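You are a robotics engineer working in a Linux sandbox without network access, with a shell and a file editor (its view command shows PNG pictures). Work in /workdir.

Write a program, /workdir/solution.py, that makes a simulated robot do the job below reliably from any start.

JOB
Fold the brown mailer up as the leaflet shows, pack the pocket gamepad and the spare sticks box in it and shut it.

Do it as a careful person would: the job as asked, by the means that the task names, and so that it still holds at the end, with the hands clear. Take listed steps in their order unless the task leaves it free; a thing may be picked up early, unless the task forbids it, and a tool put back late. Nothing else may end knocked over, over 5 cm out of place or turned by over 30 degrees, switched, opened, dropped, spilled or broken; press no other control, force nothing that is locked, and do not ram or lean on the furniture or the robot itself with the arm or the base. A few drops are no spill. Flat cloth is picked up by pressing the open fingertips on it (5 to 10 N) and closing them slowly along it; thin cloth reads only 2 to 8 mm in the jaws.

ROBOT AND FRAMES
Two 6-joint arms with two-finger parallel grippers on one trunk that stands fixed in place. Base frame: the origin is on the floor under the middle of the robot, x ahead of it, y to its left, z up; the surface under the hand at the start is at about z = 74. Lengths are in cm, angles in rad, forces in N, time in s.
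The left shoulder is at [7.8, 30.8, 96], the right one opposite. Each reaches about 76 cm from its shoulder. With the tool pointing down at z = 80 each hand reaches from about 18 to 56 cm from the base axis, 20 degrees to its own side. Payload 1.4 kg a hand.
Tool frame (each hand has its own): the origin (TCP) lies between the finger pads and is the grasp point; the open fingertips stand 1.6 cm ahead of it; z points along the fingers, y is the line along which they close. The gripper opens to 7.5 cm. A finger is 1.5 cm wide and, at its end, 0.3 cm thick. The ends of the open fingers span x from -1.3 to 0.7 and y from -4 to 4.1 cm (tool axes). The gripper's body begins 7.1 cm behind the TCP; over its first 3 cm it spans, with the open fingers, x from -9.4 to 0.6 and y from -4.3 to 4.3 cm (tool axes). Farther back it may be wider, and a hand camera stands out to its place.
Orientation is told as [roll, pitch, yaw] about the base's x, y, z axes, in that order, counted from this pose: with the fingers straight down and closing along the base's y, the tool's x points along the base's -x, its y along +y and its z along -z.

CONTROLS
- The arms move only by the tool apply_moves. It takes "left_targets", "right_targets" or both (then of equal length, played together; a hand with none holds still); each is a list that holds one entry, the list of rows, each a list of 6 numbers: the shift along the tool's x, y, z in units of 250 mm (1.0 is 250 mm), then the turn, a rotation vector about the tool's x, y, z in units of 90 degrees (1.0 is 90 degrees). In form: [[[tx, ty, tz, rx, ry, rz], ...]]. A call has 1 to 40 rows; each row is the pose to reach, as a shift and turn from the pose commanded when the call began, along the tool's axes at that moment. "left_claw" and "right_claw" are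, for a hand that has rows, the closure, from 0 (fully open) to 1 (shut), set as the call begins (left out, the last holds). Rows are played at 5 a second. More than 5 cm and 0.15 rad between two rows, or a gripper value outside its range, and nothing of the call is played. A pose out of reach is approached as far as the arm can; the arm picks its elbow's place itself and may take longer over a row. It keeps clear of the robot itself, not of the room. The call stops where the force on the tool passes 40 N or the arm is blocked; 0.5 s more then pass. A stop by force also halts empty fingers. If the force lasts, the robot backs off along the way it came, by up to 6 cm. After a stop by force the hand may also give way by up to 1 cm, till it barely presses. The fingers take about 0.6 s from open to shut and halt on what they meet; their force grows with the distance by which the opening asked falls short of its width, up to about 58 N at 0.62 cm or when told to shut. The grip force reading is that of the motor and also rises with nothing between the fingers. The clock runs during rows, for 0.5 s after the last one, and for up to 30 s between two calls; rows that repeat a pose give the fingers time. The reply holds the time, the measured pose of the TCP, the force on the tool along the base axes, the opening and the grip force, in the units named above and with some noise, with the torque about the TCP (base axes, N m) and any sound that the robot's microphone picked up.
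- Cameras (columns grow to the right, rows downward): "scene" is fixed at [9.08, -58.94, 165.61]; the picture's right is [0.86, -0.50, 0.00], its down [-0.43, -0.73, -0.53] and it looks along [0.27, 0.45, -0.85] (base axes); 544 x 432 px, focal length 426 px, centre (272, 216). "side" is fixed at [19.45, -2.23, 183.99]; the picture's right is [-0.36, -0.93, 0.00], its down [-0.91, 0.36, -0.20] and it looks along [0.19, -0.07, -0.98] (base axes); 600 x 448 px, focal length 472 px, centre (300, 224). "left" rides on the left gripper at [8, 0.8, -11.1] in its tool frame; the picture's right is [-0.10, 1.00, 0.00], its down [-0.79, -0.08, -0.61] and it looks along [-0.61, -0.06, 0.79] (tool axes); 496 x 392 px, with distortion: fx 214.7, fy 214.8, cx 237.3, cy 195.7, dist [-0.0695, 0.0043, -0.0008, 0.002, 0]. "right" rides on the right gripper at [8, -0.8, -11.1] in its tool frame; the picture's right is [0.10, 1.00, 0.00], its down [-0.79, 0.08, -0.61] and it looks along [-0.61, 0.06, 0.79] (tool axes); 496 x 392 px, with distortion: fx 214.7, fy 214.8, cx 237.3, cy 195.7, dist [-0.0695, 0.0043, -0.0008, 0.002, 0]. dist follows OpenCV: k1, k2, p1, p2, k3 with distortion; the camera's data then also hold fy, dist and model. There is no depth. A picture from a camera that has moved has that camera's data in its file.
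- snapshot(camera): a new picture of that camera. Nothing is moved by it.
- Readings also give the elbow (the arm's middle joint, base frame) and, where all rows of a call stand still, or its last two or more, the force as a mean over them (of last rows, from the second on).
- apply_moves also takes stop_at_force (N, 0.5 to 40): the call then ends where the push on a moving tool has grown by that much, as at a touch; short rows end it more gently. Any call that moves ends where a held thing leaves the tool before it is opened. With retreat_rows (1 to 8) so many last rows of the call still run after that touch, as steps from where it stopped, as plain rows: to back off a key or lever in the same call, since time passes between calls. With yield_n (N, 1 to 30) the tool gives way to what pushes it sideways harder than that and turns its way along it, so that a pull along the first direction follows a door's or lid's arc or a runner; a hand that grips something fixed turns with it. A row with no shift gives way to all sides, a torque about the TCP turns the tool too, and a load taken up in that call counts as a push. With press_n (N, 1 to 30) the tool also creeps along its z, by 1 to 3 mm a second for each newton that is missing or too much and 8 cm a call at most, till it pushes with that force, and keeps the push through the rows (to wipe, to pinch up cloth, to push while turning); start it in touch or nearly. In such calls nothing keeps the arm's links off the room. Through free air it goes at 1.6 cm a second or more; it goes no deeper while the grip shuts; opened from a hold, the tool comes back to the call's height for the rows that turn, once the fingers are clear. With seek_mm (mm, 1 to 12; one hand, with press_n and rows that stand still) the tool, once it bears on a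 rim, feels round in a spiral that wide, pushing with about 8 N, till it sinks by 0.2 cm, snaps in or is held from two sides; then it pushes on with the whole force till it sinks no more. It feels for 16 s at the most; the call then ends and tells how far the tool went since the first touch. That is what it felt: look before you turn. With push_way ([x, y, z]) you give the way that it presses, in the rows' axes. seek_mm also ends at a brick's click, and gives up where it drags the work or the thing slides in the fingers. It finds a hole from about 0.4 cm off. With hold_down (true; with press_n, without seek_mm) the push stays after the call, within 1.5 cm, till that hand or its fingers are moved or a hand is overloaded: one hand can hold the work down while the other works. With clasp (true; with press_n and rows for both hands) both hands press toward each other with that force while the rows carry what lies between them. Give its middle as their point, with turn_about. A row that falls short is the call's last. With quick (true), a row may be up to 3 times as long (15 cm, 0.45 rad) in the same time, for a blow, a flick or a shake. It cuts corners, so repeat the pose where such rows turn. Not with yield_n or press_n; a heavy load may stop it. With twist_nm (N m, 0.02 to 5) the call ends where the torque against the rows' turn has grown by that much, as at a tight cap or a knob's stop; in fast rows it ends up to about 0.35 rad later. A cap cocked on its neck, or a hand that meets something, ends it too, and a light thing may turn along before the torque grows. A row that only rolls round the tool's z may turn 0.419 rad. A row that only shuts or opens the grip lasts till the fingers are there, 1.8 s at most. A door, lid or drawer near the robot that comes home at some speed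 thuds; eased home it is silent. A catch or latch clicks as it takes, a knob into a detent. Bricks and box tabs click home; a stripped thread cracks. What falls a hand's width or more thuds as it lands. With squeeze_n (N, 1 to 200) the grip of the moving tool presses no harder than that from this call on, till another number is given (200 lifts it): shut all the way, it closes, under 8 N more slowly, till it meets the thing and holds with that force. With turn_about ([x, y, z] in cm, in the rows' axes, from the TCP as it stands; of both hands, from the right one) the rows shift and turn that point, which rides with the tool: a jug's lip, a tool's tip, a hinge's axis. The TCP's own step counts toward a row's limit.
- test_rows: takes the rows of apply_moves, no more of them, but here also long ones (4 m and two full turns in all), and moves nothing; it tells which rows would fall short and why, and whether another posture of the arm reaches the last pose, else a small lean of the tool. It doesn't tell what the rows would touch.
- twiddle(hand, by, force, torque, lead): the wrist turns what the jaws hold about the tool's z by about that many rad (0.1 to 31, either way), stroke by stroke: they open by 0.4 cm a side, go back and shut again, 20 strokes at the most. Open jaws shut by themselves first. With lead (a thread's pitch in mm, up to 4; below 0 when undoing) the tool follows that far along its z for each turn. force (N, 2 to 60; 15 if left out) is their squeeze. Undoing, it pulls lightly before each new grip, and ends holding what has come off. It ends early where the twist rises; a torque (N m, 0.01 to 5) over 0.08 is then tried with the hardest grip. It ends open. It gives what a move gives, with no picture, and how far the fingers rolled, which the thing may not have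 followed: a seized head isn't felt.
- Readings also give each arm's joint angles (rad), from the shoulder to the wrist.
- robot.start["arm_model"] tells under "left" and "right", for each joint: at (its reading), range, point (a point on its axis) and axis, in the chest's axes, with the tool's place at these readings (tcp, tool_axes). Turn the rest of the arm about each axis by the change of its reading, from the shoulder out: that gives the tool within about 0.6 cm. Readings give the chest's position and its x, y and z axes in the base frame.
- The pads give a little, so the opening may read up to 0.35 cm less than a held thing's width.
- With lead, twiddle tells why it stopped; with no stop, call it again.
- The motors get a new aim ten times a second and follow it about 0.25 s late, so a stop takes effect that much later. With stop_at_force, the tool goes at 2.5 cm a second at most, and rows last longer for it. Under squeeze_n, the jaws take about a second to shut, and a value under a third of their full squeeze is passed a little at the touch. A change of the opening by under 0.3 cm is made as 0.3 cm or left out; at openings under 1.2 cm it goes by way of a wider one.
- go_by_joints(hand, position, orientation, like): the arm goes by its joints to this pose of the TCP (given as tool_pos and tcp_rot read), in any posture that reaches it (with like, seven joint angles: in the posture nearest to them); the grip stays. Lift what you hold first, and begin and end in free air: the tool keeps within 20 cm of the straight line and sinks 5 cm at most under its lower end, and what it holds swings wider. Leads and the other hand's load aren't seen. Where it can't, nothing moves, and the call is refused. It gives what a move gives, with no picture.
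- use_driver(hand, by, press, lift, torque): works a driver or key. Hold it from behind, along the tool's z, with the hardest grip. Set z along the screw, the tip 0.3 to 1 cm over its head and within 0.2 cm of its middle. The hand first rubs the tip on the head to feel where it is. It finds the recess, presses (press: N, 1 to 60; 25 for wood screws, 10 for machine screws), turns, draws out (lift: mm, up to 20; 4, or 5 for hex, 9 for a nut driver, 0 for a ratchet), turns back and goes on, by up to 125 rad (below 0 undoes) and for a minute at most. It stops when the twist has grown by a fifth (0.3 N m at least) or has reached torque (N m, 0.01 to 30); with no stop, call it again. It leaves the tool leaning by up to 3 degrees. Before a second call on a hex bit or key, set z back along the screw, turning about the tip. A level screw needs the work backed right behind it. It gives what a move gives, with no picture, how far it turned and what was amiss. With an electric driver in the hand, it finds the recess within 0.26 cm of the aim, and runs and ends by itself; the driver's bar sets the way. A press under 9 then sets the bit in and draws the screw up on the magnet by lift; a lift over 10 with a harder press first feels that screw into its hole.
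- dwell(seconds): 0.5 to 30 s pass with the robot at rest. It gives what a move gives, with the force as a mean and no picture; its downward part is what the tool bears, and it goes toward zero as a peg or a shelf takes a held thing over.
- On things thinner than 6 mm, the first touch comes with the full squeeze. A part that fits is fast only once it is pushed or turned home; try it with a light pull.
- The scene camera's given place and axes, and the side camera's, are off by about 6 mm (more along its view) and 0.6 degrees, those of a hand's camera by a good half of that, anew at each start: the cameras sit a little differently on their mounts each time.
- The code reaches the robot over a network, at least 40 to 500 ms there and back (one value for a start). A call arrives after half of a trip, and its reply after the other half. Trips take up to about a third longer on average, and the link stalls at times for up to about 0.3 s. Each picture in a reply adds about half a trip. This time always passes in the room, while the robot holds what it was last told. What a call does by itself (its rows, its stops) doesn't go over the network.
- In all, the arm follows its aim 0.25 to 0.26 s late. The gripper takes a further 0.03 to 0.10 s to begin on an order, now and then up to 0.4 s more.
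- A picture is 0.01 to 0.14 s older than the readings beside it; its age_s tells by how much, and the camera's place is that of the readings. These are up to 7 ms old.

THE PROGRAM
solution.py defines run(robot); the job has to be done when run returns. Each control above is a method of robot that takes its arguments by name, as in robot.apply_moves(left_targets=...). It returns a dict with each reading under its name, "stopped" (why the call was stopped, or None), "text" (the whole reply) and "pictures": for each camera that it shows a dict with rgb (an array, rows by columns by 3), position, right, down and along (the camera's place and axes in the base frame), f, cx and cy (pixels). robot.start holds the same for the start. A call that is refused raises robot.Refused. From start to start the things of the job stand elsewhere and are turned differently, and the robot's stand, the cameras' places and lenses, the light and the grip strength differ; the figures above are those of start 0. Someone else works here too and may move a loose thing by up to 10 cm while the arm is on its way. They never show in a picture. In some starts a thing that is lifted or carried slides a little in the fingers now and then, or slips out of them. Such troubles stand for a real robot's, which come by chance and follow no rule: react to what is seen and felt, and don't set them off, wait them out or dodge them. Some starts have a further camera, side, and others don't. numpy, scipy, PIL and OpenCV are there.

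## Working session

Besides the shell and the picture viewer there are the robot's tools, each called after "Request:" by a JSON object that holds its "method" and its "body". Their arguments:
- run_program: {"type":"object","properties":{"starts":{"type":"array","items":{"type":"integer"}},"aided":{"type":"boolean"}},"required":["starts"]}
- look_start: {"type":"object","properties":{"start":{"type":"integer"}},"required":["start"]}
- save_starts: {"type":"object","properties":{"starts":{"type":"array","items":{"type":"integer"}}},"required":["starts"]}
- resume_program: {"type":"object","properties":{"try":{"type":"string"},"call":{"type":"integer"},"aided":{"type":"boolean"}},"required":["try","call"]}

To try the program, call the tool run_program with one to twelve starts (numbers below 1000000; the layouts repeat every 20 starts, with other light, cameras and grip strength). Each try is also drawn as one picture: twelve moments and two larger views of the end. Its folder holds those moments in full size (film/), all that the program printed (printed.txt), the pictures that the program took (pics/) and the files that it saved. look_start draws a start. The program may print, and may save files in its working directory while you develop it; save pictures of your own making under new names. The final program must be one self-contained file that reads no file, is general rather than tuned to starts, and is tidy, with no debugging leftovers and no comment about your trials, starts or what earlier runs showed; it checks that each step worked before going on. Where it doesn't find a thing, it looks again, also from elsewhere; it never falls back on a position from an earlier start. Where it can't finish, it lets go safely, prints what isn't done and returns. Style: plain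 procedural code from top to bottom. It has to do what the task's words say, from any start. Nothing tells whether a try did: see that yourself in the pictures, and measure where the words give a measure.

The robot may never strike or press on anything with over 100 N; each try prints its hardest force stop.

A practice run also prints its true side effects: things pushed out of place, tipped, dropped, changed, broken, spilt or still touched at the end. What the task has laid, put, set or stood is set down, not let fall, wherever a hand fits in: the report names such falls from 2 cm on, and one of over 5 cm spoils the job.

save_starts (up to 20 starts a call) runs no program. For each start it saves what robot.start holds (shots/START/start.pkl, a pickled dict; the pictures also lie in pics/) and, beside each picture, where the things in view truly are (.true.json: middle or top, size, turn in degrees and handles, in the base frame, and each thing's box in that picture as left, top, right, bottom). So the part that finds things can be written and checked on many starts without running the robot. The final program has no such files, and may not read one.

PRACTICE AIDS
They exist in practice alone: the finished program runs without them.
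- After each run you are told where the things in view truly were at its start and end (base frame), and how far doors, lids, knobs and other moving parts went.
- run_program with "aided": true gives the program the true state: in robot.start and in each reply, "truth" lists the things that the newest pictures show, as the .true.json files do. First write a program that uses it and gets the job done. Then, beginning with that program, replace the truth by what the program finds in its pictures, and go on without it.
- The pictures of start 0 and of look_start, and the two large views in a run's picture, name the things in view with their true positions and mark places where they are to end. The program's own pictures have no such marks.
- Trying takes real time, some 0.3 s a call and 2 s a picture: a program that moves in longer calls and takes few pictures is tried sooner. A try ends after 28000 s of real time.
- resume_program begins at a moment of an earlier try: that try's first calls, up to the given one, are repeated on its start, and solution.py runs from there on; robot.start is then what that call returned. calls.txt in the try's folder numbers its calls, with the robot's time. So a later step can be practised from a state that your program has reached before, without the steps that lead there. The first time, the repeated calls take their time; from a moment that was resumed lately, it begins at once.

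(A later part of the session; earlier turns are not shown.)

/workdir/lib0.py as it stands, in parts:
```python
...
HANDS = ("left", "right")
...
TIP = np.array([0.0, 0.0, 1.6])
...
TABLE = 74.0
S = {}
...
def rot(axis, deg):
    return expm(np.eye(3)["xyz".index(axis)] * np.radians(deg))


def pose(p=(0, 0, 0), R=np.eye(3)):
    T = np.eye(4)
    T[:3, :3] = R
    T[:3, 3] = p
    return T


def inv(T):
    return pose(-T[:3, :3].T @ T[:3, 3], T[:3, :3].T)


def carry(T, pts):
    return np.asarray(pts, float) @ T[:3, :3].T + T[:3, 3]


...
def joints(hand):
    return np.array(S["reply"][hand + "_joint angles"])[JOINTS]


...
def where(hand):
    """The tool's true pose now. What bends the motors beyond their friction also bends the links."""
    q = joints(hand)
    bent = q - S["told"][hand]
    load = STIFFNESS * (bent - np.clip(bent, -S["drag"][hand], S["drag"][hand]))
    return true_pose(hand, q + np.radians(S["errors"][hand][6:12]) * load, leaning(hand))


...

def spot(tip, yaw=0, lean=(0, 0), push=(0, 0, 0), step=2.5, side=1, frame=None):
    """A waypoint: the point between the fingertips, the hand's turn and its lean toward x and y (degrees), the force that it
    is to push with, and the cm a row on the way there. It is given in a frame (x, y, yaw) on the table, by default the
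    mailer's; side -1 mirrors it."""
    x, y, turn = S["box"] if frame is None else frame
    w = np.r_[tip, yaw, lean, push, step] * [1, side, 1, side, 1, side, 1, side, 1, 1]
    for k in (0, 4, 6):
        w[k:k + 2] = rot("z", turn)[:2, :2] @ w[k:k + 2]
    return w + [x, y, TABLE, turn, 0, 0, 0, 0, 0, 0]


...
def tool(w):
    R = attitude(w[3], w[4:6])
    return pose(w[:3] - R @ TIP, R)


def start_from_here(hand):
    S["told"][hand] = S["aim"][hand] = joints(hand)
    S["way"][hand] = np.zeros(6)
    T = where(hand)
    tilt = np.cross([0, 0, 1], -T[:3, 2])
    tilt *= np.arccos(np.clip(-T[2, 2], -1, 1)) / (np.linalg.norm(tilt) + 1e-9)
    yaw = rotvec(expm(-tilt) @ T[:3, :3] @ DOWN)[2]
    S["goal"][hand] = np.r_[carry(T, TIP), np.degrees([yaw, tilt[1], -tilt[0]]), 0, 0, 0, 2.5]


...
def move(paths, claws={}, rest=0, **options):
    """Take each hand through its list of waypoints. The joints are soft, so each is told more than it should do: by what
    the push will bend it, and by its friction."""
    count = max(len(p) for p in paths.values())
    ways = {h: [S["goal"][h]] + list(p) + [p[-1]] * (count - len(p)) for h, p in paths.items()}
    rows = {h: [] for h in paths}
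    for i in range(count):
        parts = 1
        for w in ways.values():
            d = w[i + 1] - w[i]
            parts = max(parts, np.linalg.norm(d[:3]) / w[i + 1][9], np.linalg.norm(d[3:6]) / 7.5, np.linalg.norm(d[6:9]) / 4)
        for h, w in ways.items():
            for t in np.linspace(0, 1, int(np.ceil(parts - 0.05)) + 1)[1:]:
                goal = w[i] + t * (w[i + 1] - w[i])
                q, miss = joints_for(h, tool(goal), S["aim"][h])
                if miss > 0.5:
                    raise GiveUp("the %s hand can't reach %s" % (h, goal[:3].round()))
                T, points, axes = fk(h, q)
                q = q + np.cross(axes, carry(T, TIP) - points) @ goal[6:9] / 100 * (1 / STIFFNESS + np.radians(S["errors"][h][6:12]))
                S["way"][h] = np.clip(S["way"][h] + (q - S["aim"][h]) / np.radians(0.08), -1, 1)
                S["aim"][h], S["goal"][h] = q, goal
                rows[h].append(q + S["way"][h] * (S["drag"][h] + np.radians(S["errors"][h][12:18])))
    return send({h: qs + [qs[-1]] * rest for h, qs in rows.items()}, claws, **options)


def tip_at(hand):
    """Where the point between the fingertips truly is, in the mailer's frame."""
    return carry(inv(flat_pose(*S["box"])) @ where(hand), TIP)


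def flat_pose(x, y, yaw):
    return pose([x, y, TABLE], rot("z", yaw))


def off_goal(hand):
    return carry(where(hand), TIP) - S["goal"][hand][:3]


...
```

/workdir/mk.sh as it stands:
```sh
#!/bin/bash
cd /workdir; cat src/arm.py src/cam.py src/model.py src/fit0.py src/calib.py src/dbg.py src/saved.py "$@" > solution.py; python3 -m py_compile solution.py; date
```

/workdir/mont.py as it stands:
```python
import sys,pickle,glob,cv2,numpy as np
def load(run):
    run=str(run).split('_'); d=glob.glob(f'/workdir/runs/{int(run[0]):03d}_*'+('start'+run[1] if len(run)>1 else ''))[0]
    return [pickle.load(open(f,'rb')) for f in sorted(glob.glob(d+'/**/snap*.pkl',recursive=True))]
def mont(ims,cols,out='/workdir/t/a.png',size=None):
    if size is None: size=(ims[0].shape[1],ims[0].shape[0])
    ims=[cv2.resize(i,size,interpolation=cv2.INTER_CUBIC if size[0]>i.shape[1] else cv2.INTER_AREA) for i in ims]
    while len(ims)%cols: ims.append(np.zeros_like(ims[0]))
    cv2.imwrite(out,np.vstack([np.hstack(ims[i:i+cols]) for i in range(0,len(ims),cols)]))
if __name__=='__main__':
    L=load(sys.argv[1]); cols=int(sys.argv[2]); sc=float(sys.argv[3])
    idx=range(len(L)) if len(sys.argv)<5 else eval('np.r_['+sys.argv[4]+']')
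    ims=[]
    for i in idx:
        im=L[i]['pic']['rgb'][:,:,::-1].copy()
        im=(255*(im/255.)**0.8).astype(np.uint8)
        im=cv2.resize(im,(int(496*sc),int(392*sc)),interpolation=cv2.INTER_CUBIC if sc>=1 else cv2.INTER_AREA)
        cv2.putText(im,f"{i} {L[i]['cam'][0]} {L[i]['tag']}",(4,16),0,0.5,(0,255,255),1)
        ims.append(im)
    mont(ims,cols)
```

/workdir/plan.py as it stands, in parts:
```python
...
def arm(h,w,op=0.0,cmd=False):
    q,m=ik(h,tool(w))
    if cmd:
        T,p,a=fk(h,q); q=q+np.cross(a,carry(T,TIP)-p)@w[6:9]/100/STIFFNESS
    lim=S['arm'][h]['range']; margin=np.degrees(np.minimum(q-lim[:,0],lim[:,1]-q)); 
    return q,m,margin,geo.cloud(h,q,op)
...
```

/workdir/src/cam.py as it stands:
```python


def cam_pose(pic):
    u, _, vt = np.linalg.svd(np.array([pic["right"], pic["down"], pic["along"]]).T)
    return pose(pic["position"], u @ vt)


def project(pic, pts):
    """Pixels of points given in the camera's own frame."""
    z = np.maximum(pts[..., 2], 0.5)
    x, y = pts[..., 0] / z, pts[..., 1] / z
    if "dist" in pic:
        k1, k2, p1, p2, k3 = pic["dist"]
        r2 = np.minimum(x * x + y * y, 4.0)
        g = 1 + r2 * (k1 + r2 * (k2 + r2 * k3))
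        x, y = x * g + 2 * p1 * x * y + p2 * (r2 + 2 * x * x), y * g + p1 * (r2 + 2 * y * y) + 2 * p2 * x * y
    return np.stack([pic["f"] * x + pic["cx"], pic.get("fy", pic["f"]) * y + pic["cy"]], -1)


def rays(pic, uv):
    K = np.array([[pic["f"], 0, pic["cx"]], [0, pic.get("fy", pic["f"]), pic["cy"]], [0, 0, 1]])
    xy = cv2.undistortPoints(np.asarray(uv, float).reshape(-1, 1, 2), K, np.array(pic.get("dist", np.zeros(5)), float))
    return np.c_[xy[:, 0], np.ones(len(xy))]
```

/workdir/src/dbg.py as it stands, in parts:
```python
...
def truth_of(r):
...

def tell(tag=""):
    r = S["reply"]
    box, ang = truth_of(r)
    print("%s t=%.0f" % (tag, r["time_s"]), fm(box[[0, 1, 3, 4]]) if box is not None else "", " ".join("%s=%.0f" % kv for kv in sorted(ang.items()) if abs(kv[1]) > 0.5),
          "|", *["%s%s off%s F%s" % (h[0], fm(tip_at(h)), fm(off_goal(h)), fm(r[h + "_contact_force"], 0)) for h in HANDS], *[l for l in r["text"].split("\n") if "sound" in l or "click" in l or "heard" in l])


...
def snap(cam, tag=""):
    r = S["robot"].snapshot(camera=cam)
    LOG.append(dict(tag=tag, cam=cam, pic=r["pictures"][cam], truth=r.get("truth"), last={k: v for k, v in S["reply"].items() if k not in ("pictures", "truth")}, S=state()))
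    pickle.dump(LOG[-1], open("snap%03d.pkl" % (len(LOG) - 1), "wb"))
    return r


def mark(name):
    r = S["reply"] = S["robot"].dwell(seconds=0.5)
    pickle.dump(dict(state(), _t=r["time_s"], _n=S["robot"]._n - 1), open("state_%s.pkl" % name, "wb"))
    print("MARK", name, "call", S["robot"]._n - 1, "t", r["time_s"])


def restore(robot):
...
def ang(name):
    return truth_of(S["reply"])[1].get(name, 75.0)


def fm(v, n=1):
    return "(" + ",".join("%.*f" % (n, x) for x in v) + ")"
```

View /workdir/start0/pics/000_scene.png

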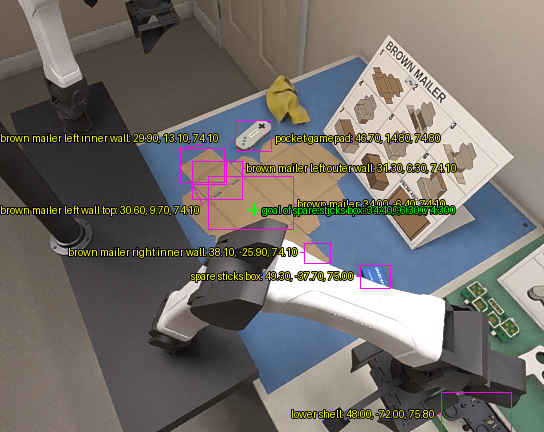

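```bash
cd /workdir && cat runs/020_start12/printed.txt && python3 mont.py 20 3 1.0 && cat plan.py geo.py
```

```text
down t=50 (32.8,-0.5,3.0,0.0)  | l(12.4,11.6,1.0) off(-0.2,0.0,-0.0) F(-0,1,1) r(1.7,-1.8,0.3) off(-0.3,-0.3,-0.2) F(-0,-1,23)
near t=52 (32.8,-0.5,3.0,0.0)  | l(12.2,11.0,0.2) off(0.4,0.0,0.0) F(5,-2,-1) r(1.7,-1.8,0.3) off(-0.3,-0.4,-0.2) F(1,-0,22)
push t=53 (32.8,-0.5,3.0,0.0)  | l(12.0,11.0,0.1) off(0.2,-0.0,-0.1) F(5,1,3) r(1.7,-1.8,0.3) off(-0.3,-0.4,-0.2) F(-0,1,23)
arc 2 t=55 (32.8,-0.5,3.0,0.0)  | l(11.9,11.0,0.1) off(0.2,0.0,-0.3) F(8,-1,-2) r(1.7,-1.8,0.3) off(-0.3,-0.4,-0.2) F(0,-0,23)
arc 4 t=56 (32.8,-0.5,3.0,0.0)  | l(11.9,11.0,0.1) off(0.2,0.0,-0.5) F(4,1,-2) r(1.7,-1.8,0.3) off(-0.3,-0.4,-0.2) F(-1,-0,24)
arc 8 t=57 (32.8,-0.5,3.0,0.0) back=1 | l(11.9,11.0,0.2) off(0.2,0.0,-0.8) F(6,-0,-3) r(1.7,-1.8,0.3) off(-0.3,-0.4,-0.2) F(-0,-0,23)
arc 16 t=58 (32.8,-0.5,3.0,0.0) backL=1 | l(8.8,11.8,0.8) off(-2.7,0.7,-1.1) F(4,-2,-3) r(1.7,-1.8,0.3) off(-0.3,-0.4,-0.2) F(0,0,22)
near t=62 (32.8,-0.5,3.0,0.0) backL=1 | l(12.1,11.3,0.2) off(0.3,0.3,0.0) F(6,-2,-1) r(1.7,-1.8,0.3) off(-0.3,-0.4,-0.2) F(-0,-0,23)
push t=63 (32.7,-0.5,3.0,0.0)  | l(11.8,11.2,0.1) off(0.0,0.2,-0.1) F(3,2,3) r(1.7,-1.8,0.3) off(-0.3,-0.4,-0.2) F(-0,-1,24)
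arc 2 t=65 (32.7,-0.5,3.0,0.0)  | l(11.9,11.1,0.1) off(0.1,0.2,-0.3) F(10,-3,0) r(1.7,-1.8,0.4) off(-0.3,-0.3,-0.1) F(-1,-1,23)
arc 4 t=66 (32.7,-0.5,3.0,0.0)  | l(11.8,11.2,0.1) off(0.1,0.2,-0.5) F(3,1,-0) r(1.7,-1.8,0.4) off(-0.3,-0.3,-0.1) F(-1,-0,23)
arc 8 t=67 (32.7,-0.5,3.0,0.0)  | l(10.2,11.3,0.6) off(-1.5,0.2,-0.4) F(5,-2,0) r(1.7,-1.8,0.4) off(-0.3,-0.3,-0.1) F(-1,1,23)
near t=70 (32.7,-0.5,3.0,0.0)  | l(12.1,11.1,0.1) off(0.3,0.1,-0.0) F(6,-1,-0) r(1.7,-1.8,0.4) off(-0.3,-0.3,-0.1) F(0,-0,23)
push t=72 (32.7,-0.5,3.0,0.0)  | l(11.9,10.9,0.1) off(0.1,-0.1,-0.0) F(6,1,2) r(1.7,-1.8,0.4) off(-0.3,-0.3,-0.1) F(0,-1,25)
arc 2 t=73 (32.7,-0.5,3.0,0.0)  | l(11.9,10.9,0.1) off(0.1,-0.1,-0.2) F(12,-2,-0) r(1.7,-1.8,0.4) off(-0.3,-0.3,-0.1) F(-1,-0,24)
arc 4 t=74 (32.7,-0.5,3.0,0.0)  | l(11.8,11.0,0.1) off(0.1,-0.0,-0.5) F(8,-0,-1) r(1.7,-1.8,0.4) off(-0.3,-0.3,-0.1) F(-0,-1,24)
arc 8 t=75 (32.7,-0.5,3.0,0.0)  | l(8.0,11.7,0.7) off(-3.7,0.5,-0.3) F(1,-1,0) r(1.7,-1.8,0.4) off(-0.3,-0.3,-0.1) F(-1,0,23)
MARK a call 26 t 78.5
import pickle, numpy as np, cv2, itertools
import lib0 as L, geo
from lib0 import *
np.set_printoptions(precision=1,suppress=True,linewidth=200)
class R: start=pickle.load(open('/workdir/shots/12/start.pkl','rb'))
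begin(R); S['box']=np.array([35.,0,0])
for h in HANDS: S['errors'][h]=S['errors'][h]*0
_pp={}
def panel_pts(n,d=0.35):
    if n not in _pp:
        o=np.array(PANELS[n][3],np.float32); lo,hi=o.min(0),o.max(0)
        g=np.array([(x,y) for x in np.linspace(lo[0],hi[0],int((hi[0]-lo[0])/d)+2) for y in np.linspace(lo[1],hi[1],int((hi[1]-lo[1])/d)+2)])
        g=g[[cv2.pointPolygonTest(o,(float(x),float(y)),True)>-0.02 for x,y in g]]
        _pp[n]=np.c_[g,np.full(len(g),0.15)]
    return _pp[n]
def card(angles):
    F=frames(angles); B=flat_pose(*S['box']); P=[];N=[]
    for n in PANELS:
        p=carry(B@F[n],panel_pts(n)); P.append(p); N+=[n]*len(p)
    return np.vstack(P),np.array(N)
def arm(h,w,op=0.0,cmd=False):
    q,m=ik(h,tool(w))
    if cmd:
        T,p,a=fk(h,q); q=q+np.cross(a,carry(T,TIP)-p)@w[6:9]/100/STIFFNESS
    lim=S['arm'][h]['range']; margin=np.degrees(np.minimum(q-lim[:,0],lim[:,1]-q)); 
    return q,m,margin,geo.cloud(h,q,op)
def gaps(h,w,angles=None,op=0.0,other=None,skip=2.0,C=None):
    q,m,margin,A=arm(h,w,op)
    out={'reach':(-m if m>0.1 else margin.min()/5,'J%d'%margin.argmin())}
    out['trunk']=geo.trunk_gap(A)
    T=tool(w); depth=1.6-carry(inv(T),A[0])[:,2]
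    far=depth>skip
    k=np.argmin(np.where(depth>4,A[0][:,2],99)); out['table']=(A[0][k,2]-74.3,A[1][k])
    if angles is not None or C is not None:
        C=card(angles) if C is None else C
        d,a,b=geo.arm_gap((A[0][far],A[1][far]),C); out['card']=(d-0.15,a+'/'+b)
    if other is not None:
        d,a,b=geo.arm_gap(A,other); out['arms']=(d-1,a+'/'+b)
    return out,A,q
def show(out): return ' '.join('%s %.1f %s'%(k,v[0],v[1]) for k,v in out.items() if v[0]<3)
def report(ws,angles=None,ops={},tag='',skip=2.0):
    C=card(angles) if angles is not None else None; A=None; txt=[]
    for h,w in ws.items():
        o,A,q=gaps(h,w,None,ops.get(h,0),A,skip,C); txt.append(h[0]+': '+show(o))
    print(tag,' | '.join(txt))
def draw(ws,angles,ops={},views=((-90,0),(0,0),(-90,89),(-135,30)),sc=9,centre=None):
    P=[card(angles)[0]]; names=card(angles)[1]; ids=np.array([list(PANELS).index(n) for n in names])
    col=[np.c_[60+ids*37%60,130+ids*53%70,190+ids*29%50]]
    for h,w in ws.items():
        A=arm(h,w,ops.get(h,0))[3]; P.append(A[0]); k=np.array([sum(map(ord,n))*31%70 for n in A[1]])
        col.append(np.c_[k+(170 if h=='left' else 40),k+70,k+(40 if h=='left' else 170)])
    P=np.vstack(P)-(np.r_[S['box'][:2],84] if centre is None else centre); col=np.vstack(col); ims=[]
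    for az,el in views:
        a,e=np.radians([az,el]); r=np.array([np.cos(a),np.sin(a),0]); f=np.array([-np.sin(a)*np.cos(e),np.cos(a)*np.cos(e),-np.sin(e)]); u=np.cross(r,f)
        im=np.full((340,460,3),255,np.uint8)
        for i in np.argsort(-P@f): cv2.circle(im,(int(230+sc*P[i]@r),int(200-sc*P[i]@u)),2,tuple(int(c) for c in col[i]),-1)
        ims.append(im)
    return np.hstack(ims)
def save(ims): cv2.imwrite('/workdir/t/a.png',np.vstack(ims))
def dirs(a): return np.cos(np.radians(a)), np.sin(np.radians(a))

def worst(cases,skip=2.0,cardw=0.0):
    """cases: list of (box, {hand: waypoint fn}, angles, ops) -> least clearance and its name"""
    best=(9,'')
    for ws,C,ops in cases:
        A={}
        for h,w in ws.items():
            o,cl,q=gaps(h,w,None,ops.get(h,0),None,skip,C)
            q,m,mg,A[h]=arm(h,w,ops.get(h,0),True)
            o['cmdtrunk']=geo.trunk_gap(A[h]); o['cmdreach']=(mg.min()/5,'J%d'%mg.argmin())
            for k,v in o.items():
                d=v[0]+(cardw if k=='card' else -1.0 if 'trunk' in k else 0)
                if d<best[0]: best=(d,h[0]+' '+k+' '+str(v[1]))
        if len(A)==2:
            d,a,b=geo.arm_gap(A['left'],A['right'])
            if d-1<best[0]: best=(d-1,'arms '+a+'/'+b)
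    return best
def search(make,x0,steps,iters=4,**kw):
    x=np.array(x0,float); f=worst(make(x),**kw); steps=np.array(steps,float)
    for it in range(iters):
        imp=True
        while imp:
            imp=False
            for i in range(len(x)):
                if steps[i]==0: continue
                for sg in (1,-1):
                    y=x.copy(); y[i]+=sg*steps[i]; g=worst(make(y),**kw)
                    if g[0]>f[0]+0.03: x,f,imp=y,g,True; break
        steps/=2
    return x,f
import numpy as np
from scipy.spatial import ConvexHull, cKDTree
import lib0 as L
from lib0 import pose,carry,inv,fk,S,rot
def surf(V,d=0.5):
    V=np.array(V,float); out=[]
    for t in ConvexHull(V).simplices:
        a,b,c=V[t]; n=int(max(np.linalg.norm(a-b),np.linalg.norm(a-c),np.linalg.norm(b-c))/d)+1
        i,j=np.meshgrid(np.arange(n+1),np.arange(n+1)); k=i+j<=n
        out.append(a+np.outer(i[k]/n,b-a)+np.outer(j[k]/n,c-a))
    P=np.vstack(out); _,u=np.unique(np.round(P/(d*0.8)).astype(int),axis=0,return_index=True)
    return np.vstack([P[u],V])
def box(x,y,z): return [(a,b,c) for a in x for b in y for c in z]
def cyl(ax,c,r,lo,hi):
    t=np.arange(12)*np.pi/6; o=[]
    for e in (lo,hi):
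        P=np.zeros((12,3)); P[:,(ax+1)%3]=r*np.cos(t); P[:,(ax+2)%3]=r*np.sin(t); P[:,ax]=e; o.append(P+c)
    return np.vstack(o)
FING=[[(.55,0,1.6),(-.5,0,1.6),(.55,.2,1.6),(-.5,.2,1.6),(.6,0,-1),(.6,.7,-1),(-2.5,0,-1),(-2.5,.3,-1)],
      [(.6,0,-1),(.6,.7,-1),(-2.5,0,-1),(-2.5,.3,-1),(.6,0,-5.2),(.6,2.5,-5.2),(-5.6,0,-5.2),(-5.6,2.2,-5.2)],
      box((-9,.6),(0,2.5),(-5.2,-6.3))]
BODY={'plate':box((-8.6,-.3),(-4.2,4.2),(-6.8,-8.8)),'motor':cyl(2,(-4.4,0,0),2.9,-8.8,-19.3),
      'stick':box((-2,8.5),(-.5,.5),(-11.8,-12.8))}
def camera(h): return carry(pose((8.9,.8*L.SIDE[h],-12.2),rot('y',-37.6)),box((-1.25,1.25),(-1.25,1.25),(-1.25,1.25)))
L5={'j6':cyl(0,(0,0,-7.4),3,3.5,8.6),'j5':cyl(1,(0,0,0),3.1,-3.6,3.6),'neck':box((-1,4.5),(-3,3),(0,-4.5))}
FORE={'fore':box((0,22),(-3.2,3.2),(-2.3,2.3))}
_c={}
def pieces(h,q,opening=0.0,T=None):
    N,p,a=fk(h,q)
    G=np.eye(4) if T is None else T@inv(N)
    out={}
    for k,V in enumerate(FING):
        for s in (1,-1): out['f%d%+d'%(k,s)]=(N@pose((0,s*opening/2,0),np.diag([1,s,1])),V)
    for k,V in BODY.items(): out[k]=(N,V)
    out['cam'+h[0]]=(N,camera(h))
    x=a[4]*L.SIDE[h]; y=a[3]; F=pose(p[3],np.c_[x,y,np.cross(x,y)])
    for k,V in L5.items(): out[k]=(F,V)
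    x=p[2]-p[3]; x/=np.linalg.norm(x); x=L.expm(a[3]*0.2)@x
    out['fore']=(pose(p[3],np.c_[x,y,np.cross(x,y)]),FORE['fore'])
    return {k:(G@F,V) for k,(F,V) in out.items()}
def cloud(h,q,opening=0.0,T=None):
    P=[];N=[]
    for k,(F,V) in pieces(h,q,opening,T).items():
        if k not in _c: _c[k]=surf(V,0.3 if k[:2]=='f0' else 0.6)
        P.append(carry(F,_c[k])); N+=[k]*len(_c[k])
    return np.vstack(P),np.array(N)
def arm_gap(A,B):
    d,i=cKDTree(B[0]).query(A[0],distance_upper_bound=8); k=np.argmin(d)
    return (d[k],A[1][k],B[1][i[k]]) if np.isfinite(d[k]) else (8,'','')
TR=[15.5,78.5,85.3]
def trunk_gap(A,TR=TR):
    P=A[0]; d=np.hypot(np.maximum(P[:,0]-TR[0],0),np.maximum(np.maximum(TR[1]-P[:,2],P[:,2]-TR[2]),0)); k=np.argmin(d)
    return d[k],A[1][k]
```

View /workdir/t/a.png

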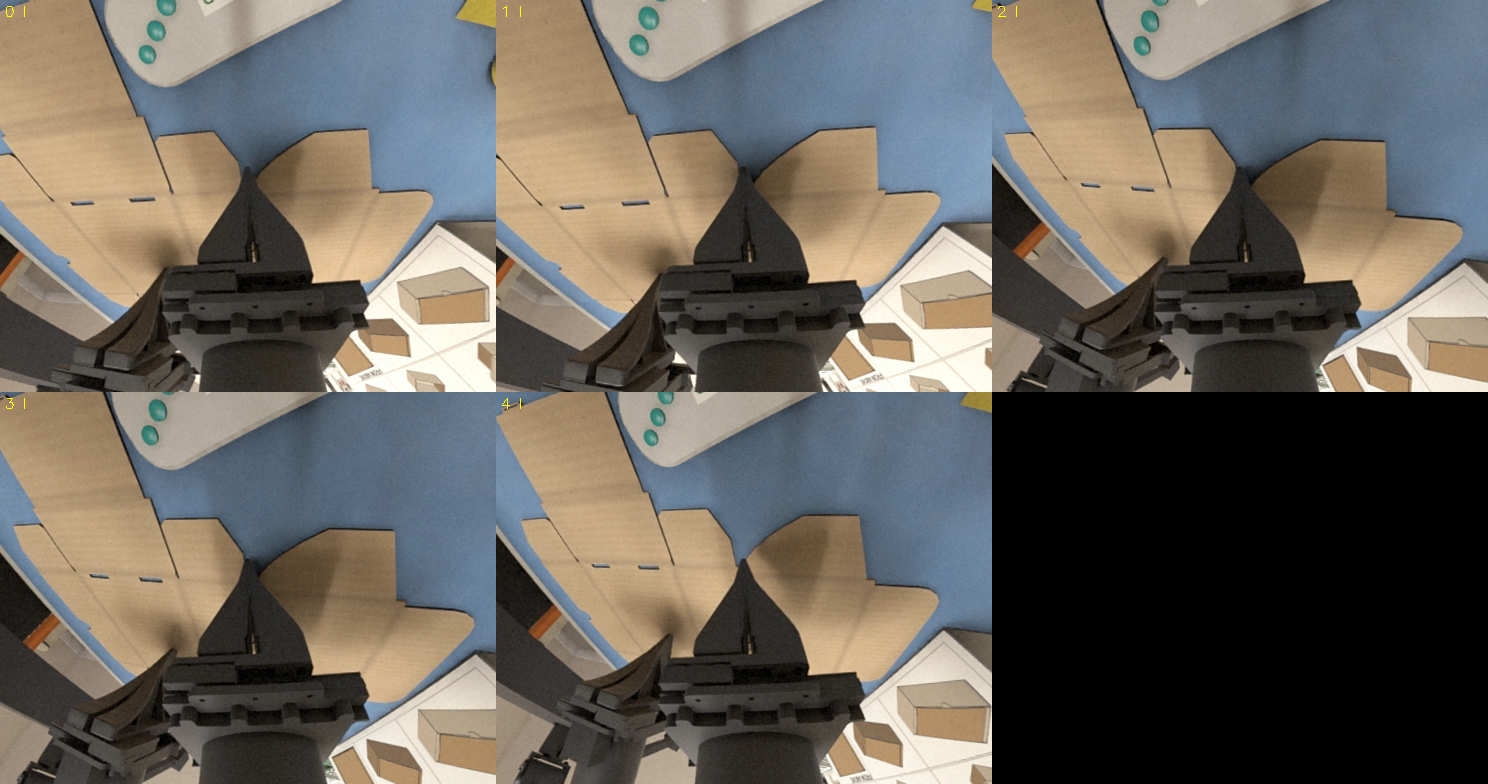

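```bash
cd /workdir && python3 - <<'E'
import re
s=open('src/arm.py').read()
s=s.replace('''def spot(tip, yaw=0, lean=(0, 0), push=(0, 0, 0), step=2.5, side=1, frame=None):
    """A waypoint: the point between the fingertips, the hand's turn and its lean toward x and y (degrees), the force that it
    is to push with, and the cm a row on the way there. It is given in a frame (x, y, yaw) on the table, by default the
    mailer's; side -1 mirrors it."""
    x, y, turn = S["box"] if frame is None else frame
    w = np.r_[tip, yaw, lean, push, step] * [1, side, 1, side, 1, side, 1, side, 1, 1]
    for k in (0, 4, 6):
        w[k:k + 2] = rot("z", turn)[:2, :2] @ w[k:k + 2]
    return w + [x, y, TABLE, turn, 0, 0, 0, 0, 0, 0]''','''def spot(tip, yaw=0, lean=(0, 0), push=(0, 0, 0), step=2.5, finger=0, side=1, frame=None):
    """A waypoint: the place of the fingertips, the hand's turn and its lean toward x and y (degrees), the force that it is to
    push with, and the cm a row on the way there. With finger, the place is that of a point so far along the tool's y. It is
    given in a frame (x, y, yaw) on the table, by default the mailer's; side -1 mirrors it."""
    x, y, turn = S["box"] if frame is None else frame
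    w = np.r_[tip, yaw, lean, push, step, finger] * [1, side, 1, side, 1, side, 1, side, 1, 1, side]
    for k in (0, 4, 6):
        w[k:k + 2] = rot("z", turn)[:2, :2] @ w[k:k + 2]
    return w + np.r_[x, y, TABLE, turn, np.zeros(7)]''')
s=s.replace("return pose(w[:3] - R @ TIP, R)","return pose(w[:3] - R @ (TIP + [0, w[10], 0]), R)")
s=s.replace("0, 0, 0, 2.5]\n","0, 0, 0, 2.5, 0]\n")
s=s.replace("carry(T, TIP) - points) @ goal[6:9]","carry(T, TIP + [0, goal[10], 0]) - points) @ goal[6:9]")
s=s.replace("return carry(inv(flat_pose(*S[\"box\"])) @ where(hand), TIP)","return carry(inv(flat_pose(*S[\"box\"])) @ where(hand), TIP + [0, S[\"goal\"][hand][10], 0])")
s=s.replace("return carry(where(hand), TIP) - S[\"goal\"][hand][:3]","return carry(where(hand), TIP + [0, S[\"goal\"][hand][10], 0]) - S[\"goal\"][hand][:3]")
open('src/arm.py','w').write(s)
s=open('src/dbg.py').read()
s=s.replace('''*["%s%s off%s F%s" % (h[0], fm(tip_at(h)), fm(off_goal(h)), fm(r[h + "_contact_force"], 0)) for h in HANDS]''','''*["%s%s off%s F%s%s" % (h[0], fm(tip_at(h)), fm(off_goal(h)), fm(r[h + "_contact_force"], 0), " w%.2f g%.0f" % (r[h + "_opening"], r[h + "_grip_force"]) if r[h + "_opening"] > 0.1 else "") for h in hands]''')
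s=s.replace('def tell(tag=""):','def tell(tag="", hands=HANDS):')
open('src/dbg.py','w').write(s)
s=open('plan.py').read()
s=s.replace("carry(T,TIP)-p)","carry(T,TIP+[0,w[10],0])-p)")
open('plan.py','w').write(s)
E
cat src/arm.py src/cam.py src/model.py src/fit0.py src/calib.py > lib0.py
cat > src/e8.py <<'E'


def dirs(a):
    return np.cos(np.radians(a)), np.sin(np.radians(a))


def run(robot):
    restore(robot)
    L = ["left"]
    def st(z, roll=-2, N=0, w=7.5, step=2.5):
        return spot((-5.1, 4, z), -90, (roll, 0), (0, 0, -N), step, finger=w / 2)
    move({"left": [st(5), st(1.3), st(0.4, step=0.4), st(0.3, N=16)]})
    snap("left"); tell("down", L)
    move({"left": [st(0.3, N=16, w=6.85)]}, {"left": 1}, rest=5, squeeze_n=8)
    tell("squeeze", L)
    w = S["reply"]["left_opening"]
    if w < 6:
        move({"left": [st(5)]}, {"left": 0})
    else:
        for a in (2, 5, 10, 20, 30, 40):
            move({"left": [st(0.3, a, 16, w)]})
            tell("roll %d" % a, L)
            if S["reply"]["left_opening"] < 5.5:
                break
        snap("left")
        move({"left": [st(0.3, 40, 0, w), st(6, 10, 0, w)]}, {"left": 0}, squeeze_n=200)
    tell("free", L)
    snap("left")
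    mark("a")
E
./mk.sh src/e8.py && python3 mock.py
```

```text
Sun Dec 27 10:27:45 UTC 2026
mock ok: time 10 calls 8
left min [ 0.3   0.08  1.88  0.5   1.52 -0.41] max [1.1  0.73 2.13 0.93 1.65 0.16]
right min [0.19 0.04 2.11 0.98 1.57 0.19] max [0.19 0.04 2.11 0.98 1.57 0.19]
  NEAR (2, 'left trunk') (0.0, 'f1-1')
  NEAR (5, 'left trunk') (0.1, 'f1-1')
```

```bash
cd /workdir && cat > src/e8.py <<'E'


def dirs(a):
    return np.cos(np.radians(a)), np.sin(np.radians(a))


def run(robot):
    restore(robot)
    L = ["left"]
    def hold(z, push=(0, 0, 0), step=2.5):
        return spot((0, -3, z), 45, (-8, -20), push, step)
    def W(Y, z, lean=0, push=(0, 0, 0), step=2.5, X=17.6):
        return spot((X, Y, z), 0, (-5, lean), push, step)
    move({"right": [hold(4), hold(1.3), hold(0.5, step=0.4), hold(0.5, (0, 0, -14))],
          "left": [W(14.8, 5), W(14.8, 1.3), W(14.8, 1.0)]}, {"left": 1, "right": 1})
    snap("left"); tell("down")
    for F, pre in ((4, 0), (0, 1.7)):
        move({"left": [W(14.8, 1.0), W(14.75, 0.15, step=0.3), W(14.3 - pre, 0.15, 0, (0, -F, 0), 0.3)]}); tell("push", L)
        for aa in ((5,), (10,), (20, 35, 50)):
            move({"left": [W(8.87 - pre + 5.43 * dirs(a)[0], 0.15 + 5.43 * dirs(a)[1], 0, (0, -F * (1 - a / 100), 0), 0.5) for a in aa]}); tell("arc %d" % aa[-1], L)
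        move({"left": [W(15.5, 4.0)]}); tell("free", L)
        if ang("wingL") > 9:
            break
    else:
        return
    snap("left")
    mark("wing")
    move({"left": [W(16, 2, 35), W(14.5, 0.4, 35, step=0.7)]}); tell("under", L)
    move({"left": [W(13, 0.9, 35, step=0.7), W(11.5, 0.9, 40, step=0.7), W(9.6, 0.5, 45, step=0.7)]}); tell("in", L)
    snap("left")
    for a in (5, 10, 20, 40, 60):
        c, s = dirs(a)
        move({"left": [W(9.3 - min(a, 20) / 15, 0.5 + 11.9 * s, 45, (0, -1.5, 0), 0.8, 5.66 + 11.9 * c)]}); tell("lift %d" % a, L)
    snap("left"); snap("scene")
    mark("a")
E
./mk.sh src/e8.py && python3 mock.py
```

```text
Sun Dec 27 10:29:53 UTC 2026
mock ok: time 29 calls 22
left min [0.08 0.14 1.01 0.36 0.85 0.21] max [0.4  1.05 2.05 1.   1.66 0.46]
right min [ 0.25  0.09  2.01  0.18  1.35 -0.16] max [0.7  0.67 2.13 0.91 1.53 0.16]
```

Request:
{"method": "resume_program", "body": {"try": "005_start12", "call": 41, "aided": true}}

```text
start 12: the program ran to its end; ended at 66 s after 12 calls; force stops 0; side effects: pk mailer is still touched; picture: runs/021_start12/film.png
truly, at the start (base frame, cm): brown mailer middle [32.8, -0.5, 74.1], turned -87.0 degrees; pocket gamepad middle [43.8, 21.8, 74.8], turned -158.0 degrees; brown mailer inside top [33.2, -0.5, 74.3], turned -87.0 degrees; spare sticks box middle [45.4, -32.0, 75.0], turned -119.0 degrees; brown mailer right wall top middle [33.5, -17.0, 74.1], turned to 0.0 degrees (shut 90.0, open 0.0); brown mailer right inner wall middle [33.6, -20.4, 74.1], turned to 0.0 degrees (shut 90.0, open 0.0); brown mailer left wall top middle [32.0, 15.9, 74.1], turned to 0.0 degrees (shut 90.0, open 0.0); brown mailer right outer wall middle [33.3, -13.5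, 74.1], turned to -0.0 degrees (shut 90.0, open 0.0); brown mailer left inner wall middle [31.9, 19.4, 74.1], turned to 0.0 degrees (shut 90.0, open 0.0); brown mailer left outer wall middle [32.2, 12.5, 74.1], turned to -0.0 degrees (shut 90.0, open 0.0); brown mailer left back ear middle [40.9, 11.8, 74.1], turned to 0.0 degrees (shut 90.0, open 0.0); brown mailer right back ear middle [41.9, -12.1, 74.1], turned to 0.0 degrees (shut 90.0, open 0.0); brown mailer right front ear middle [24.6, -12.9, 74.1], turned to -0.0 degrees (shut 90.0, open 0.0); brown mailer left front ear middle [23.6, 11.1, 74.1], turned to -0.0 degrees (shut 90.0, open 0.0); brown mailer left lid wing middle [49.8, 11.3, 74.1], turned to 0.0 degrees (shut 90.0, open 0.0); brown mailer right lid wing middle [50.7, -10.8, 74.1], turned to 0.0 degrees (shut 90.0, open 0.0)
truly, at the end (base frame, cm): brown mailer middle [32.9, -0.6, 74.1], turned -88.0 degrees; pocket gamepad middle [43.8, 21.8, 74.8], turned -158.0 degrees; brown mailer inside top [33.3, -0.6, 74.3], turned -88.0 degrees; spare sticks box middle [45.4, -32.0, 75.0], turned -119.0 degrees; brown mailer left lid wing middle [50.0, 11.0, 74.2], turned to -0.1 degrees (shut 90.0, open 0.0); brown mailer front wall middle [24.1, -0.8, 74.1], turned to 0.0 degrees (shut 90.0, open 0.0); brown mailer right outer wall middle [33.3, -13.6, 74.2], turned to 0.0 degrees (shut 90.0, open 0.0); brown mailer back wall middle [41.7, -0.3, 74.1], turned to 0.0 degrees (shut 90.0, open 0.0); brown mailer left back ear middle [41.2, 11.7, 74.2], turned to 0.0 degrees (shut 90.0, open 0.0); brown mailer right front ear middle [24.6, -12.8, 74.2], turned to 0.0 degrees (shut 90.0, open 0.0); brown mailer right back ear middle [41.9, -12.3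, 74.2], turned to 0.0 degrees (shut 90.0, open 0.0); brown mailer right wall top middle [33.4, -17.1, 74.2], turned to -0.0 degrees (shut 90.0, open 0.0); duster middle [60.5, 25.7, 76.1], its own corners [[57.4, 22.1, 74.1], [64.0, 16.8, 74.1], [55.4, 20.6, 74.1], [67.3, 29.4, 74.1]], 18% lying open; brown mailer right inner wall middle [33.5, -20.5, 74.2], turned to -0.0 degrees (shut 90.0, open 0.0); brown mailer lid middle [50.3, 0.0, 74.2], turned to 0.2 degrees (shut 90.0, open 0.0); brown mailer left outer wall middle [32.5, 12.4, 74.2], turned to 0.0 degrees (shut 90.0, open 0.0)
truly, parts that move: brown mailer right wall top turns from 90 (shut) to 0 (open) degrees: 0 at the start, 0 to 0 on the way, -0 at the end; brown mailer right inner wall turns from 90 (shut) to 0 (open) degrees: 0 at the start, 0 to 0 on the way, -0 at the end; brown mailer left wall top turns from 90 (shut) to 0 (open) degrees: 0 at the start, 0 to 0 on the way, 0 at the end; brown mailer right outer wall turns from 90 (shut) to 0 (open) degrees: -0 at the start, -0 to -0 on the way, 0 at the end; brown mailer left inner wall turns from 90 (shut) to 0 (open) degrees: 0 at the start, 0 to 0 on the way, 0 at the end; brown mailer left outer wall turns from 90 (shut) to 0 (open) degrees: -0 at the start, -0 to -0 on the way, 0 at the end; brown mailer left back ear turns from 90 (shut) to 0 (open) degrees: 0 at the start, 0 to 0 on the way, 0 at the end; brown mailer right back ear turns from 90 (shut) to 0 (open) degrees: 0 at the start, 0 to 0 on the way, 0 at the end
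down t=49 (32.8,-0.5,3.0,0.0)  | l(17.3,14.9,0.9) off(-0.3,0.1,-0.1) F(-1,1,1) r(-0.3,-3.2,0.4) off(-0.3,-0.2,-0.1) F(-0,-1,23)
push t=51 (32.9,-0.6,2.0,0.0)  | l(17.5,13.9,0.2) off(-0.1,-0.4,0.0) F(-1,5,-0)
arc 5 t=52 (32.9,-0.6,2.0,0.0)  | l(17.5,14.0,0.2) off(-0.1,-0.3,-0.4) F(0,4,-3)
arc 10 t=53 (32.9,-0.6,2.0,0.0) wingL=6 | l(17.6,14.0,0.8) off(-0.0,-0.2,-0.3) F(1,3,-2)
arc 50 t=56 (32.9,-0.6,2.0,0.0)  | l(18.0,11.3,4.2) off(0.4,-1.1,-0.1) F(-3,2,-0)
free t=57 (32.9,-0.6,2.0,0.0)  | l(17.5,15.8,3.6) off(-0.1,0.3,-0.4) F(8,-2,-1)
push t=60 (32.9,-0.6,2.0,0.0)  | l(17.4,14.0,0.1) off(-0.3,1.4,-0.0) F(-5,5,0)
arc 5 t=61 (32.9,-0.6,2.0,0.0) wingL=1 | l(17.4,14.0,0.2) off(-0.3,1.4,-0.5) F(1,2,-2)
arc 10 t=62 (32.9,-0.6,2.0,0.0) wingL=4 | l(17.4,14.0,0.4) off(-0.3,1.5,-0.7) F(0,3,-2)
arc 50 t=65 (32.9,-0.6,2.0,0.0)  | l(17.6,11.1,3.8) off(0.0,0.5,-0.5) F(-4,2,-1)
free t=66 (32.9,-0.6,2.0,0.0)  | l(17.4,15.7,3.7) off(-0.2,0.2,-0.3) F(8,-3,-0)
```

```bash
cd /workdir && cat > src/e8.py <<'E'


def dirs(a):
    return np.cos(np.radians(a)), np.sin(np.radians(a))


def run(robot):
    restore(robot)
    L = ["left"]
    def hold(z, push=(0, 0, 0), step=2.5):
        return spot((2, -3, z), 45, (-8, -20), push, step)
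    def W(Y, z, lean=0, push=(0, 0, 0), step=2.5, X=17.6):
        return spot((X, Y, z), 0, (-5, lean), push, step)
    def say(tag):
        r = S["reply"]; b, a = truth_of(r)
        t = carry(inv(flat_pose(b[0], b[1], b[3])) @ where("left"), TIP)
        print(tag, "wing %.1f lid %.1f back %.1f" % (a.get("wingL", -9), a.get("lid", -9), a.get("back", -9)), fm(t, 2), "off", fm(off_goal("left"), 2), fm(r["left_contact_force"], 0), "yaw %.0f" % b[3],
              "lag", fm(np.degrees(S["told"]["left"] - joints("left"))))
    move({"right": [hold(4), hold(1.3), hold(0.5, step=0.4), hold(0.5, (0, 0, -18))],
          "left": [W(14.8, 5), W(14.8, 1.3), W(14.8, 1.0)]}, {"left": 1, "right": 1})
    snap("left")
    for lean, F in ((0, 4), (15, 4)):
        move({"left": [W(14.6, 1.0, lean), W(14.6, 0.0, lean, step=0.3), W(14.6, 0, lean, (0, 0, -4))]}); say("mat")
        move({"left": [W(14.6, 0, lean, (0, 0, -1)), W(14.2, 0, lean, (0, -F, -0.5), 0.3)]}); say("push")
        for a in (3, 6, 9, 12, 16, 20, 30, 45):
            move({"left": [W(8.87 + 5.43 * dirs(a)[0], 5.43 * dirs(a)[1], lean, (0, -F * (1 - a / 100), 0), 0.5)]}); say("arc %d" % a)
            if a > 8 and ang("wingL") < 0.5 and tip_at("left")[1] < 13.5:
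                break
        move({"left": [W(15.5, 4.0, lean)]}); say("free")
        if ang("wingL") > 9:
            break
    mark("wing")
E
./mk.sh src/e8.py && python3 mock.py
```

```text
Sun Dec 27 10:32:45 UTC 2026
Traceback (most recent call last):
  File "/workdir/mock.py", line 37, in <module>
    with contextlib.redirect_stdout(buf): P.run(m)
                                          ~~~~~^^^
  File "/workdir/solution.py", line 545, in run
    move({"left": [W(14.6, 1.0, lean), W(14.6, 0.0, lean, step=0.3), W(14.6, 0, lean, (0, 0, -4))]}); say("mat")
                                                                                                      ~~~^^^^^^^
  File "/workdir/solution.py", line 538, in say
    t = carry(inv(flat_pose(b[0], b[1], b[3])) @ where("left"), TIP)
                            ~^^^
TypeError: 'NoneType' object is not subscriptable
```

Request:
{"method": "resume_program", "body": {"try": "005_start12", "call": 41, "aided": true}}

```text
start 12: the program ran to its end; ended at 71 s after 19 calls; force stops 0; side effects: pk mailer is still touched; picture: runs/022_start12/film.png
truly, at the start (base frame, cm): brown mailer middle [32.8, -0.5, 74.1], turned -87.0 degrees; pocket gamepad middle [43.8, 21.8, 74.8], turned -158.0 degrees; brown mailer inside top [33.2, -0.5, 74.3], turned -87.0 degrees; spare sticks box middle [45.4, -32.0, 75.0], turned -119.0 degrees; brown mailer right wall top middle [33.5, -17.0, 74.1], turned to 0.0 degrees (shut 90.0, open 0.0); brown mailer right inner wall middle [33.6, -20.4, 74.1], turned to 0.0 degrees (shut 90.0, open 0.0); brown mailer left wall top middle [32.0, 15.9, 74.1], turned to 0.0 degrees (shut 90.0, open 0.0); brown mailer right outer wall middle [33.3,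 -13.5, 74.1], turned to -0.0 degrees (shut 90.0, open 0.0); brown mailer left inner wall middle [31.9, 19.4, 74.1], turned to 0.0 degrees (shut 90.0, open 0.0); brown mailer left outer wall middle [32.2, 12.5, 74.1], turned to -0.0 degrees (shut 90.0, open 0.0); brown mailer left back ear middle [40.9, 11.8, 74.1], turned to 0.0 degrees (shut 90.0, open 0.0); brown mailer right back ear middle [41.9, -12.1, 74.1], turned to 0.0 degrees (shut 90.0, open 0.0); brown mailer right front ear middle [24.6, -12.9, 74.1], turned to -0.0 degrees (shut 90.0, open 0.0); brown mailer left front ear middle [23.6, 11.1, 74.1], turned to -0.0 degrees (shut 90.0, open 0.0); brown mailer left lid wing middle [49.8, 11.3, 74.1], turned to 0.0 degrees (shut 90.0, open 0.0); brown mailer right lid wing middle [50.7, -10.8, 74.1], turned to 0.0 degrees (shut 90.0, open 0.0)
truly, at the end (base frame, cm): brown mailer middle [32.8, -0.5, 74.1], turned -88.0 degrees; pocket gamepad middle [43.8, 21.8, 74.8], turned -158.0 degrees; brown mailer inside top [33.2, -0.5, 74.3], turned -88.0 degrees; spare sticks box middle [45.4, -32.0, 75.0], turned -119.0 degrees; brown mailer left lid wing middle [49.8, 11.2, 74.2], turned to 0.0 degrees (shut 90.0, open 0.0); brown mailer back wall middle [41.6, -0.2, 74.2], turned to 0.0 degrees (shut 90.0, open 0.0); brown mailer right outer wall middle [33.3, -13.5, 74.1], turned to 0.0 degrees (shut 90.0, open 0.0); brown mailer left back ear middle [41.0, 11.8, 74.2], turned to 0.0 degrees (shut 90.0, open 0.0); brown mailer front wall middle [24.0, -0.9, 74.2], turned to 0.0 degrees (shut 90.0, open 0.0); brown mailer right back ear middle [41.9, -12.2, 74.2], turned to 0.0 degrees (shut 90.0, open 0.0); brown mailer right wall top middle [33.4, -17.0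, 74.2], turned to -0.0 degrees (shut 90.0, open 0.0); brown mailer right front ear middle [24.6, -12.9, 74.2], turned to 0.0 degrees (shut 90.0, open 0.0); duster middle [60.5, 25.7, 76.1], its own corners [[57.4, 22.1, 74.1], [64.0, 16.8, 74.1], [55.4, 20.6, 74.1], [67.3, 29.4, 74.1]], 18% lying open; brown mailer lid middle [50.2, 0.2, 74.2], turned to -0.0 degrees (shut 90.0, open 0.0); brown mailer right inner wall middle [33.6, -20.4, 74.2], turned to -0.0 degrees (shut 90.0, open 0.0); brown mailer left outer wall middle [32.3, 12.4, 74.2], turned to 0.0 degrees (shut 90.0, open 0.0)
truly, parts that move: brown mailer right wall top turns from 90 (shut) to 0 (open) degrees: 0 at the start, 0 to 0 on the way, -0 at the end; brown mailer right inner wall turns from 90 (shut) to 0 (open) degrees: 0 at the start, 0 to 0 on the way, -0 at the end; brown mailer left wall top turns from 90 (shut) to 0 (open) degrees: 0 at the start, 0 to 0 on the way, 0 at the end; brown mailer right outer wall turns from 90 (shut) to 0 (open) degrees: -0 at the start, -0 to -0 on the way, 0 at the end; brown mailer left inner wall turns from 90 (shut) to 0 (open) degrees: 0 at the start, 0 to 0 on the way, 0 at the end; brown mailer left outer wall turns from 90 (shut) to 0 (open) degrees: -0 at the start, -0 to -0 on the way, 0 at the end; brown mailer left back ear turns from 90 (shut) to 0 (open) degrees: 0 at the start, 0 to 0 on the way, 0 at the end; brown mailer right back ear turns from 90 (shut) to 0 (open) degrees: 0 at the start, 0 to 0 on the way, 0 at the end
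mat wing -0.0 lid -0.0 back 0.0 (17.05,14.25,-0.01) off (-0.27,0.03,-0.01) (-1,1,8) yaw 3 lag (0.2,2.5,1.3,-1.3,0.5,0.4)
push wing 0.9 lid -0.0 back 0.0 (16.74,14.12,0.13) off (-0.34,0.00,0.13) (-6,7,-0) yaw 2 lag (1.9,-0.4,-1.6,-2.9,-3.9,1.5)
arc 3 wing 3.5 lid -0.0 back 0.0 (16.75,14.22,0.34) off (-0.32,0.02,0.05) (-6,6,-1) yaw 2 lag (1.1,-1.0,-1.2,-2.1,-3.2,0.9)
arc 6 wing 5.6 lid -0.0 back 0.0 (16.78,14.10,0.56) off (-0.29,-0.08,-0.01) (-5,4,-1) yaw 2 lag (1.0,-1.3,-0.9,-2.2,-2.8,0.8)
arc 9 wing 5.9 lid -0.0 back 0.0 (16.83,14.08,0.64) off (-0.24,-0.07,-0.21) (1,4,-1) yaw 2 lag (1.0,-1.4,-1.0,-1.6,-2.7,0.9)
arc 12 wing 6.0 lid -0.0 back 0.0 (16.78,14.09,0.63) off (-0.29,-0.00,-0.50) (-0,3,-2) yaw 2 lag (1.0,-1.6,-1.3,-1.2,-2.5,1.0)
arc 16 wing 7.9 lid -0.0 back 0.1 (16.86,14.05,0.89) off (-0.22,0.06,-0.61) (-2,3,-3) yaw 2 lag (1.2,-1.6,-1.5,-0.7,-2.3,1.3)
arc 20 wing 9.2 lid -0.0 back 1.3 (16.86,14.05,1.24) off (-0.21,0.17,-0.61) (-0,4,-3) yaw 2 lag (1.4,-1.4,-1.8,-0.4,-2.4,1.3)
arc 30 wing -0.0 lid 0.3 back 0.0 (16.83,12.11,2.47) off (-0.19,-1.37,-0.24) (0,0,-1) yaw 2 lag (0.3,-1.4,-0.8,-0.3,-0.9,1.0)
free wing -0.0 lid 0.2 back 0.0 (16.86,15.65,3.56) off (-0.21,0.24,-0.44) (6,-2,-2) yaw 2 lag (-0.0,-0.9,-0.4,1.2,0.7,-0.3)
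mat wing -0.0 lid 0.2 back 0.0 (16.96,14.60,0.09) off (-0.12,0.10,0.09) (-0,0,7) yaw 2 lag (-0.2,2.7,1.3,-0.7,1.2,-0.6)
push wing 0.0 lid -0.0 back 0.0 (16.93,12.66,0.55) off (-0.09,-1.45,0.55) (1,0,-3) yaw 2 lag (0.9,-0.5,-0.7,-1.8,-2.1,1.0)
arc 3 wing 0.0 lid -0.0 back 0.0 (16.96,11.42,0.92) off (-0.02,-2.77,0.64) (4,-1,-1) yaw 2 lag (-0.4,-0.9,-0.7,0.4,-0.5,0.0)
arc 6 wing 0.0 lid -0.0 back 0.0 (16.96,11.57,1.03) off (-0.02,-2.61,0.46) (-2,-1,-2) yaw 2 lag (-0.3,-1.1,-0.7,0.5,0.2,-0.0)
arc 9 wing 0.0 lid -0.0 back 0.0 (17.05,11.67,1.13) off (0.06,-2.46,0.28) (-1,0,-2) yaw 2 lag (-0.2,-1.4,-0.5,0.6,0.4,0.0)
free wing 0.0 lid -0.0 back 0.0 (17.09,15.24,3.88) off (0.03,-0.16,-0.12) (-1,-0,-1) yaw 2 lag (-0.4,-1.0,-0.6,0.9,0.6,-0.2)
MARK wing call 19 t 70.9
```

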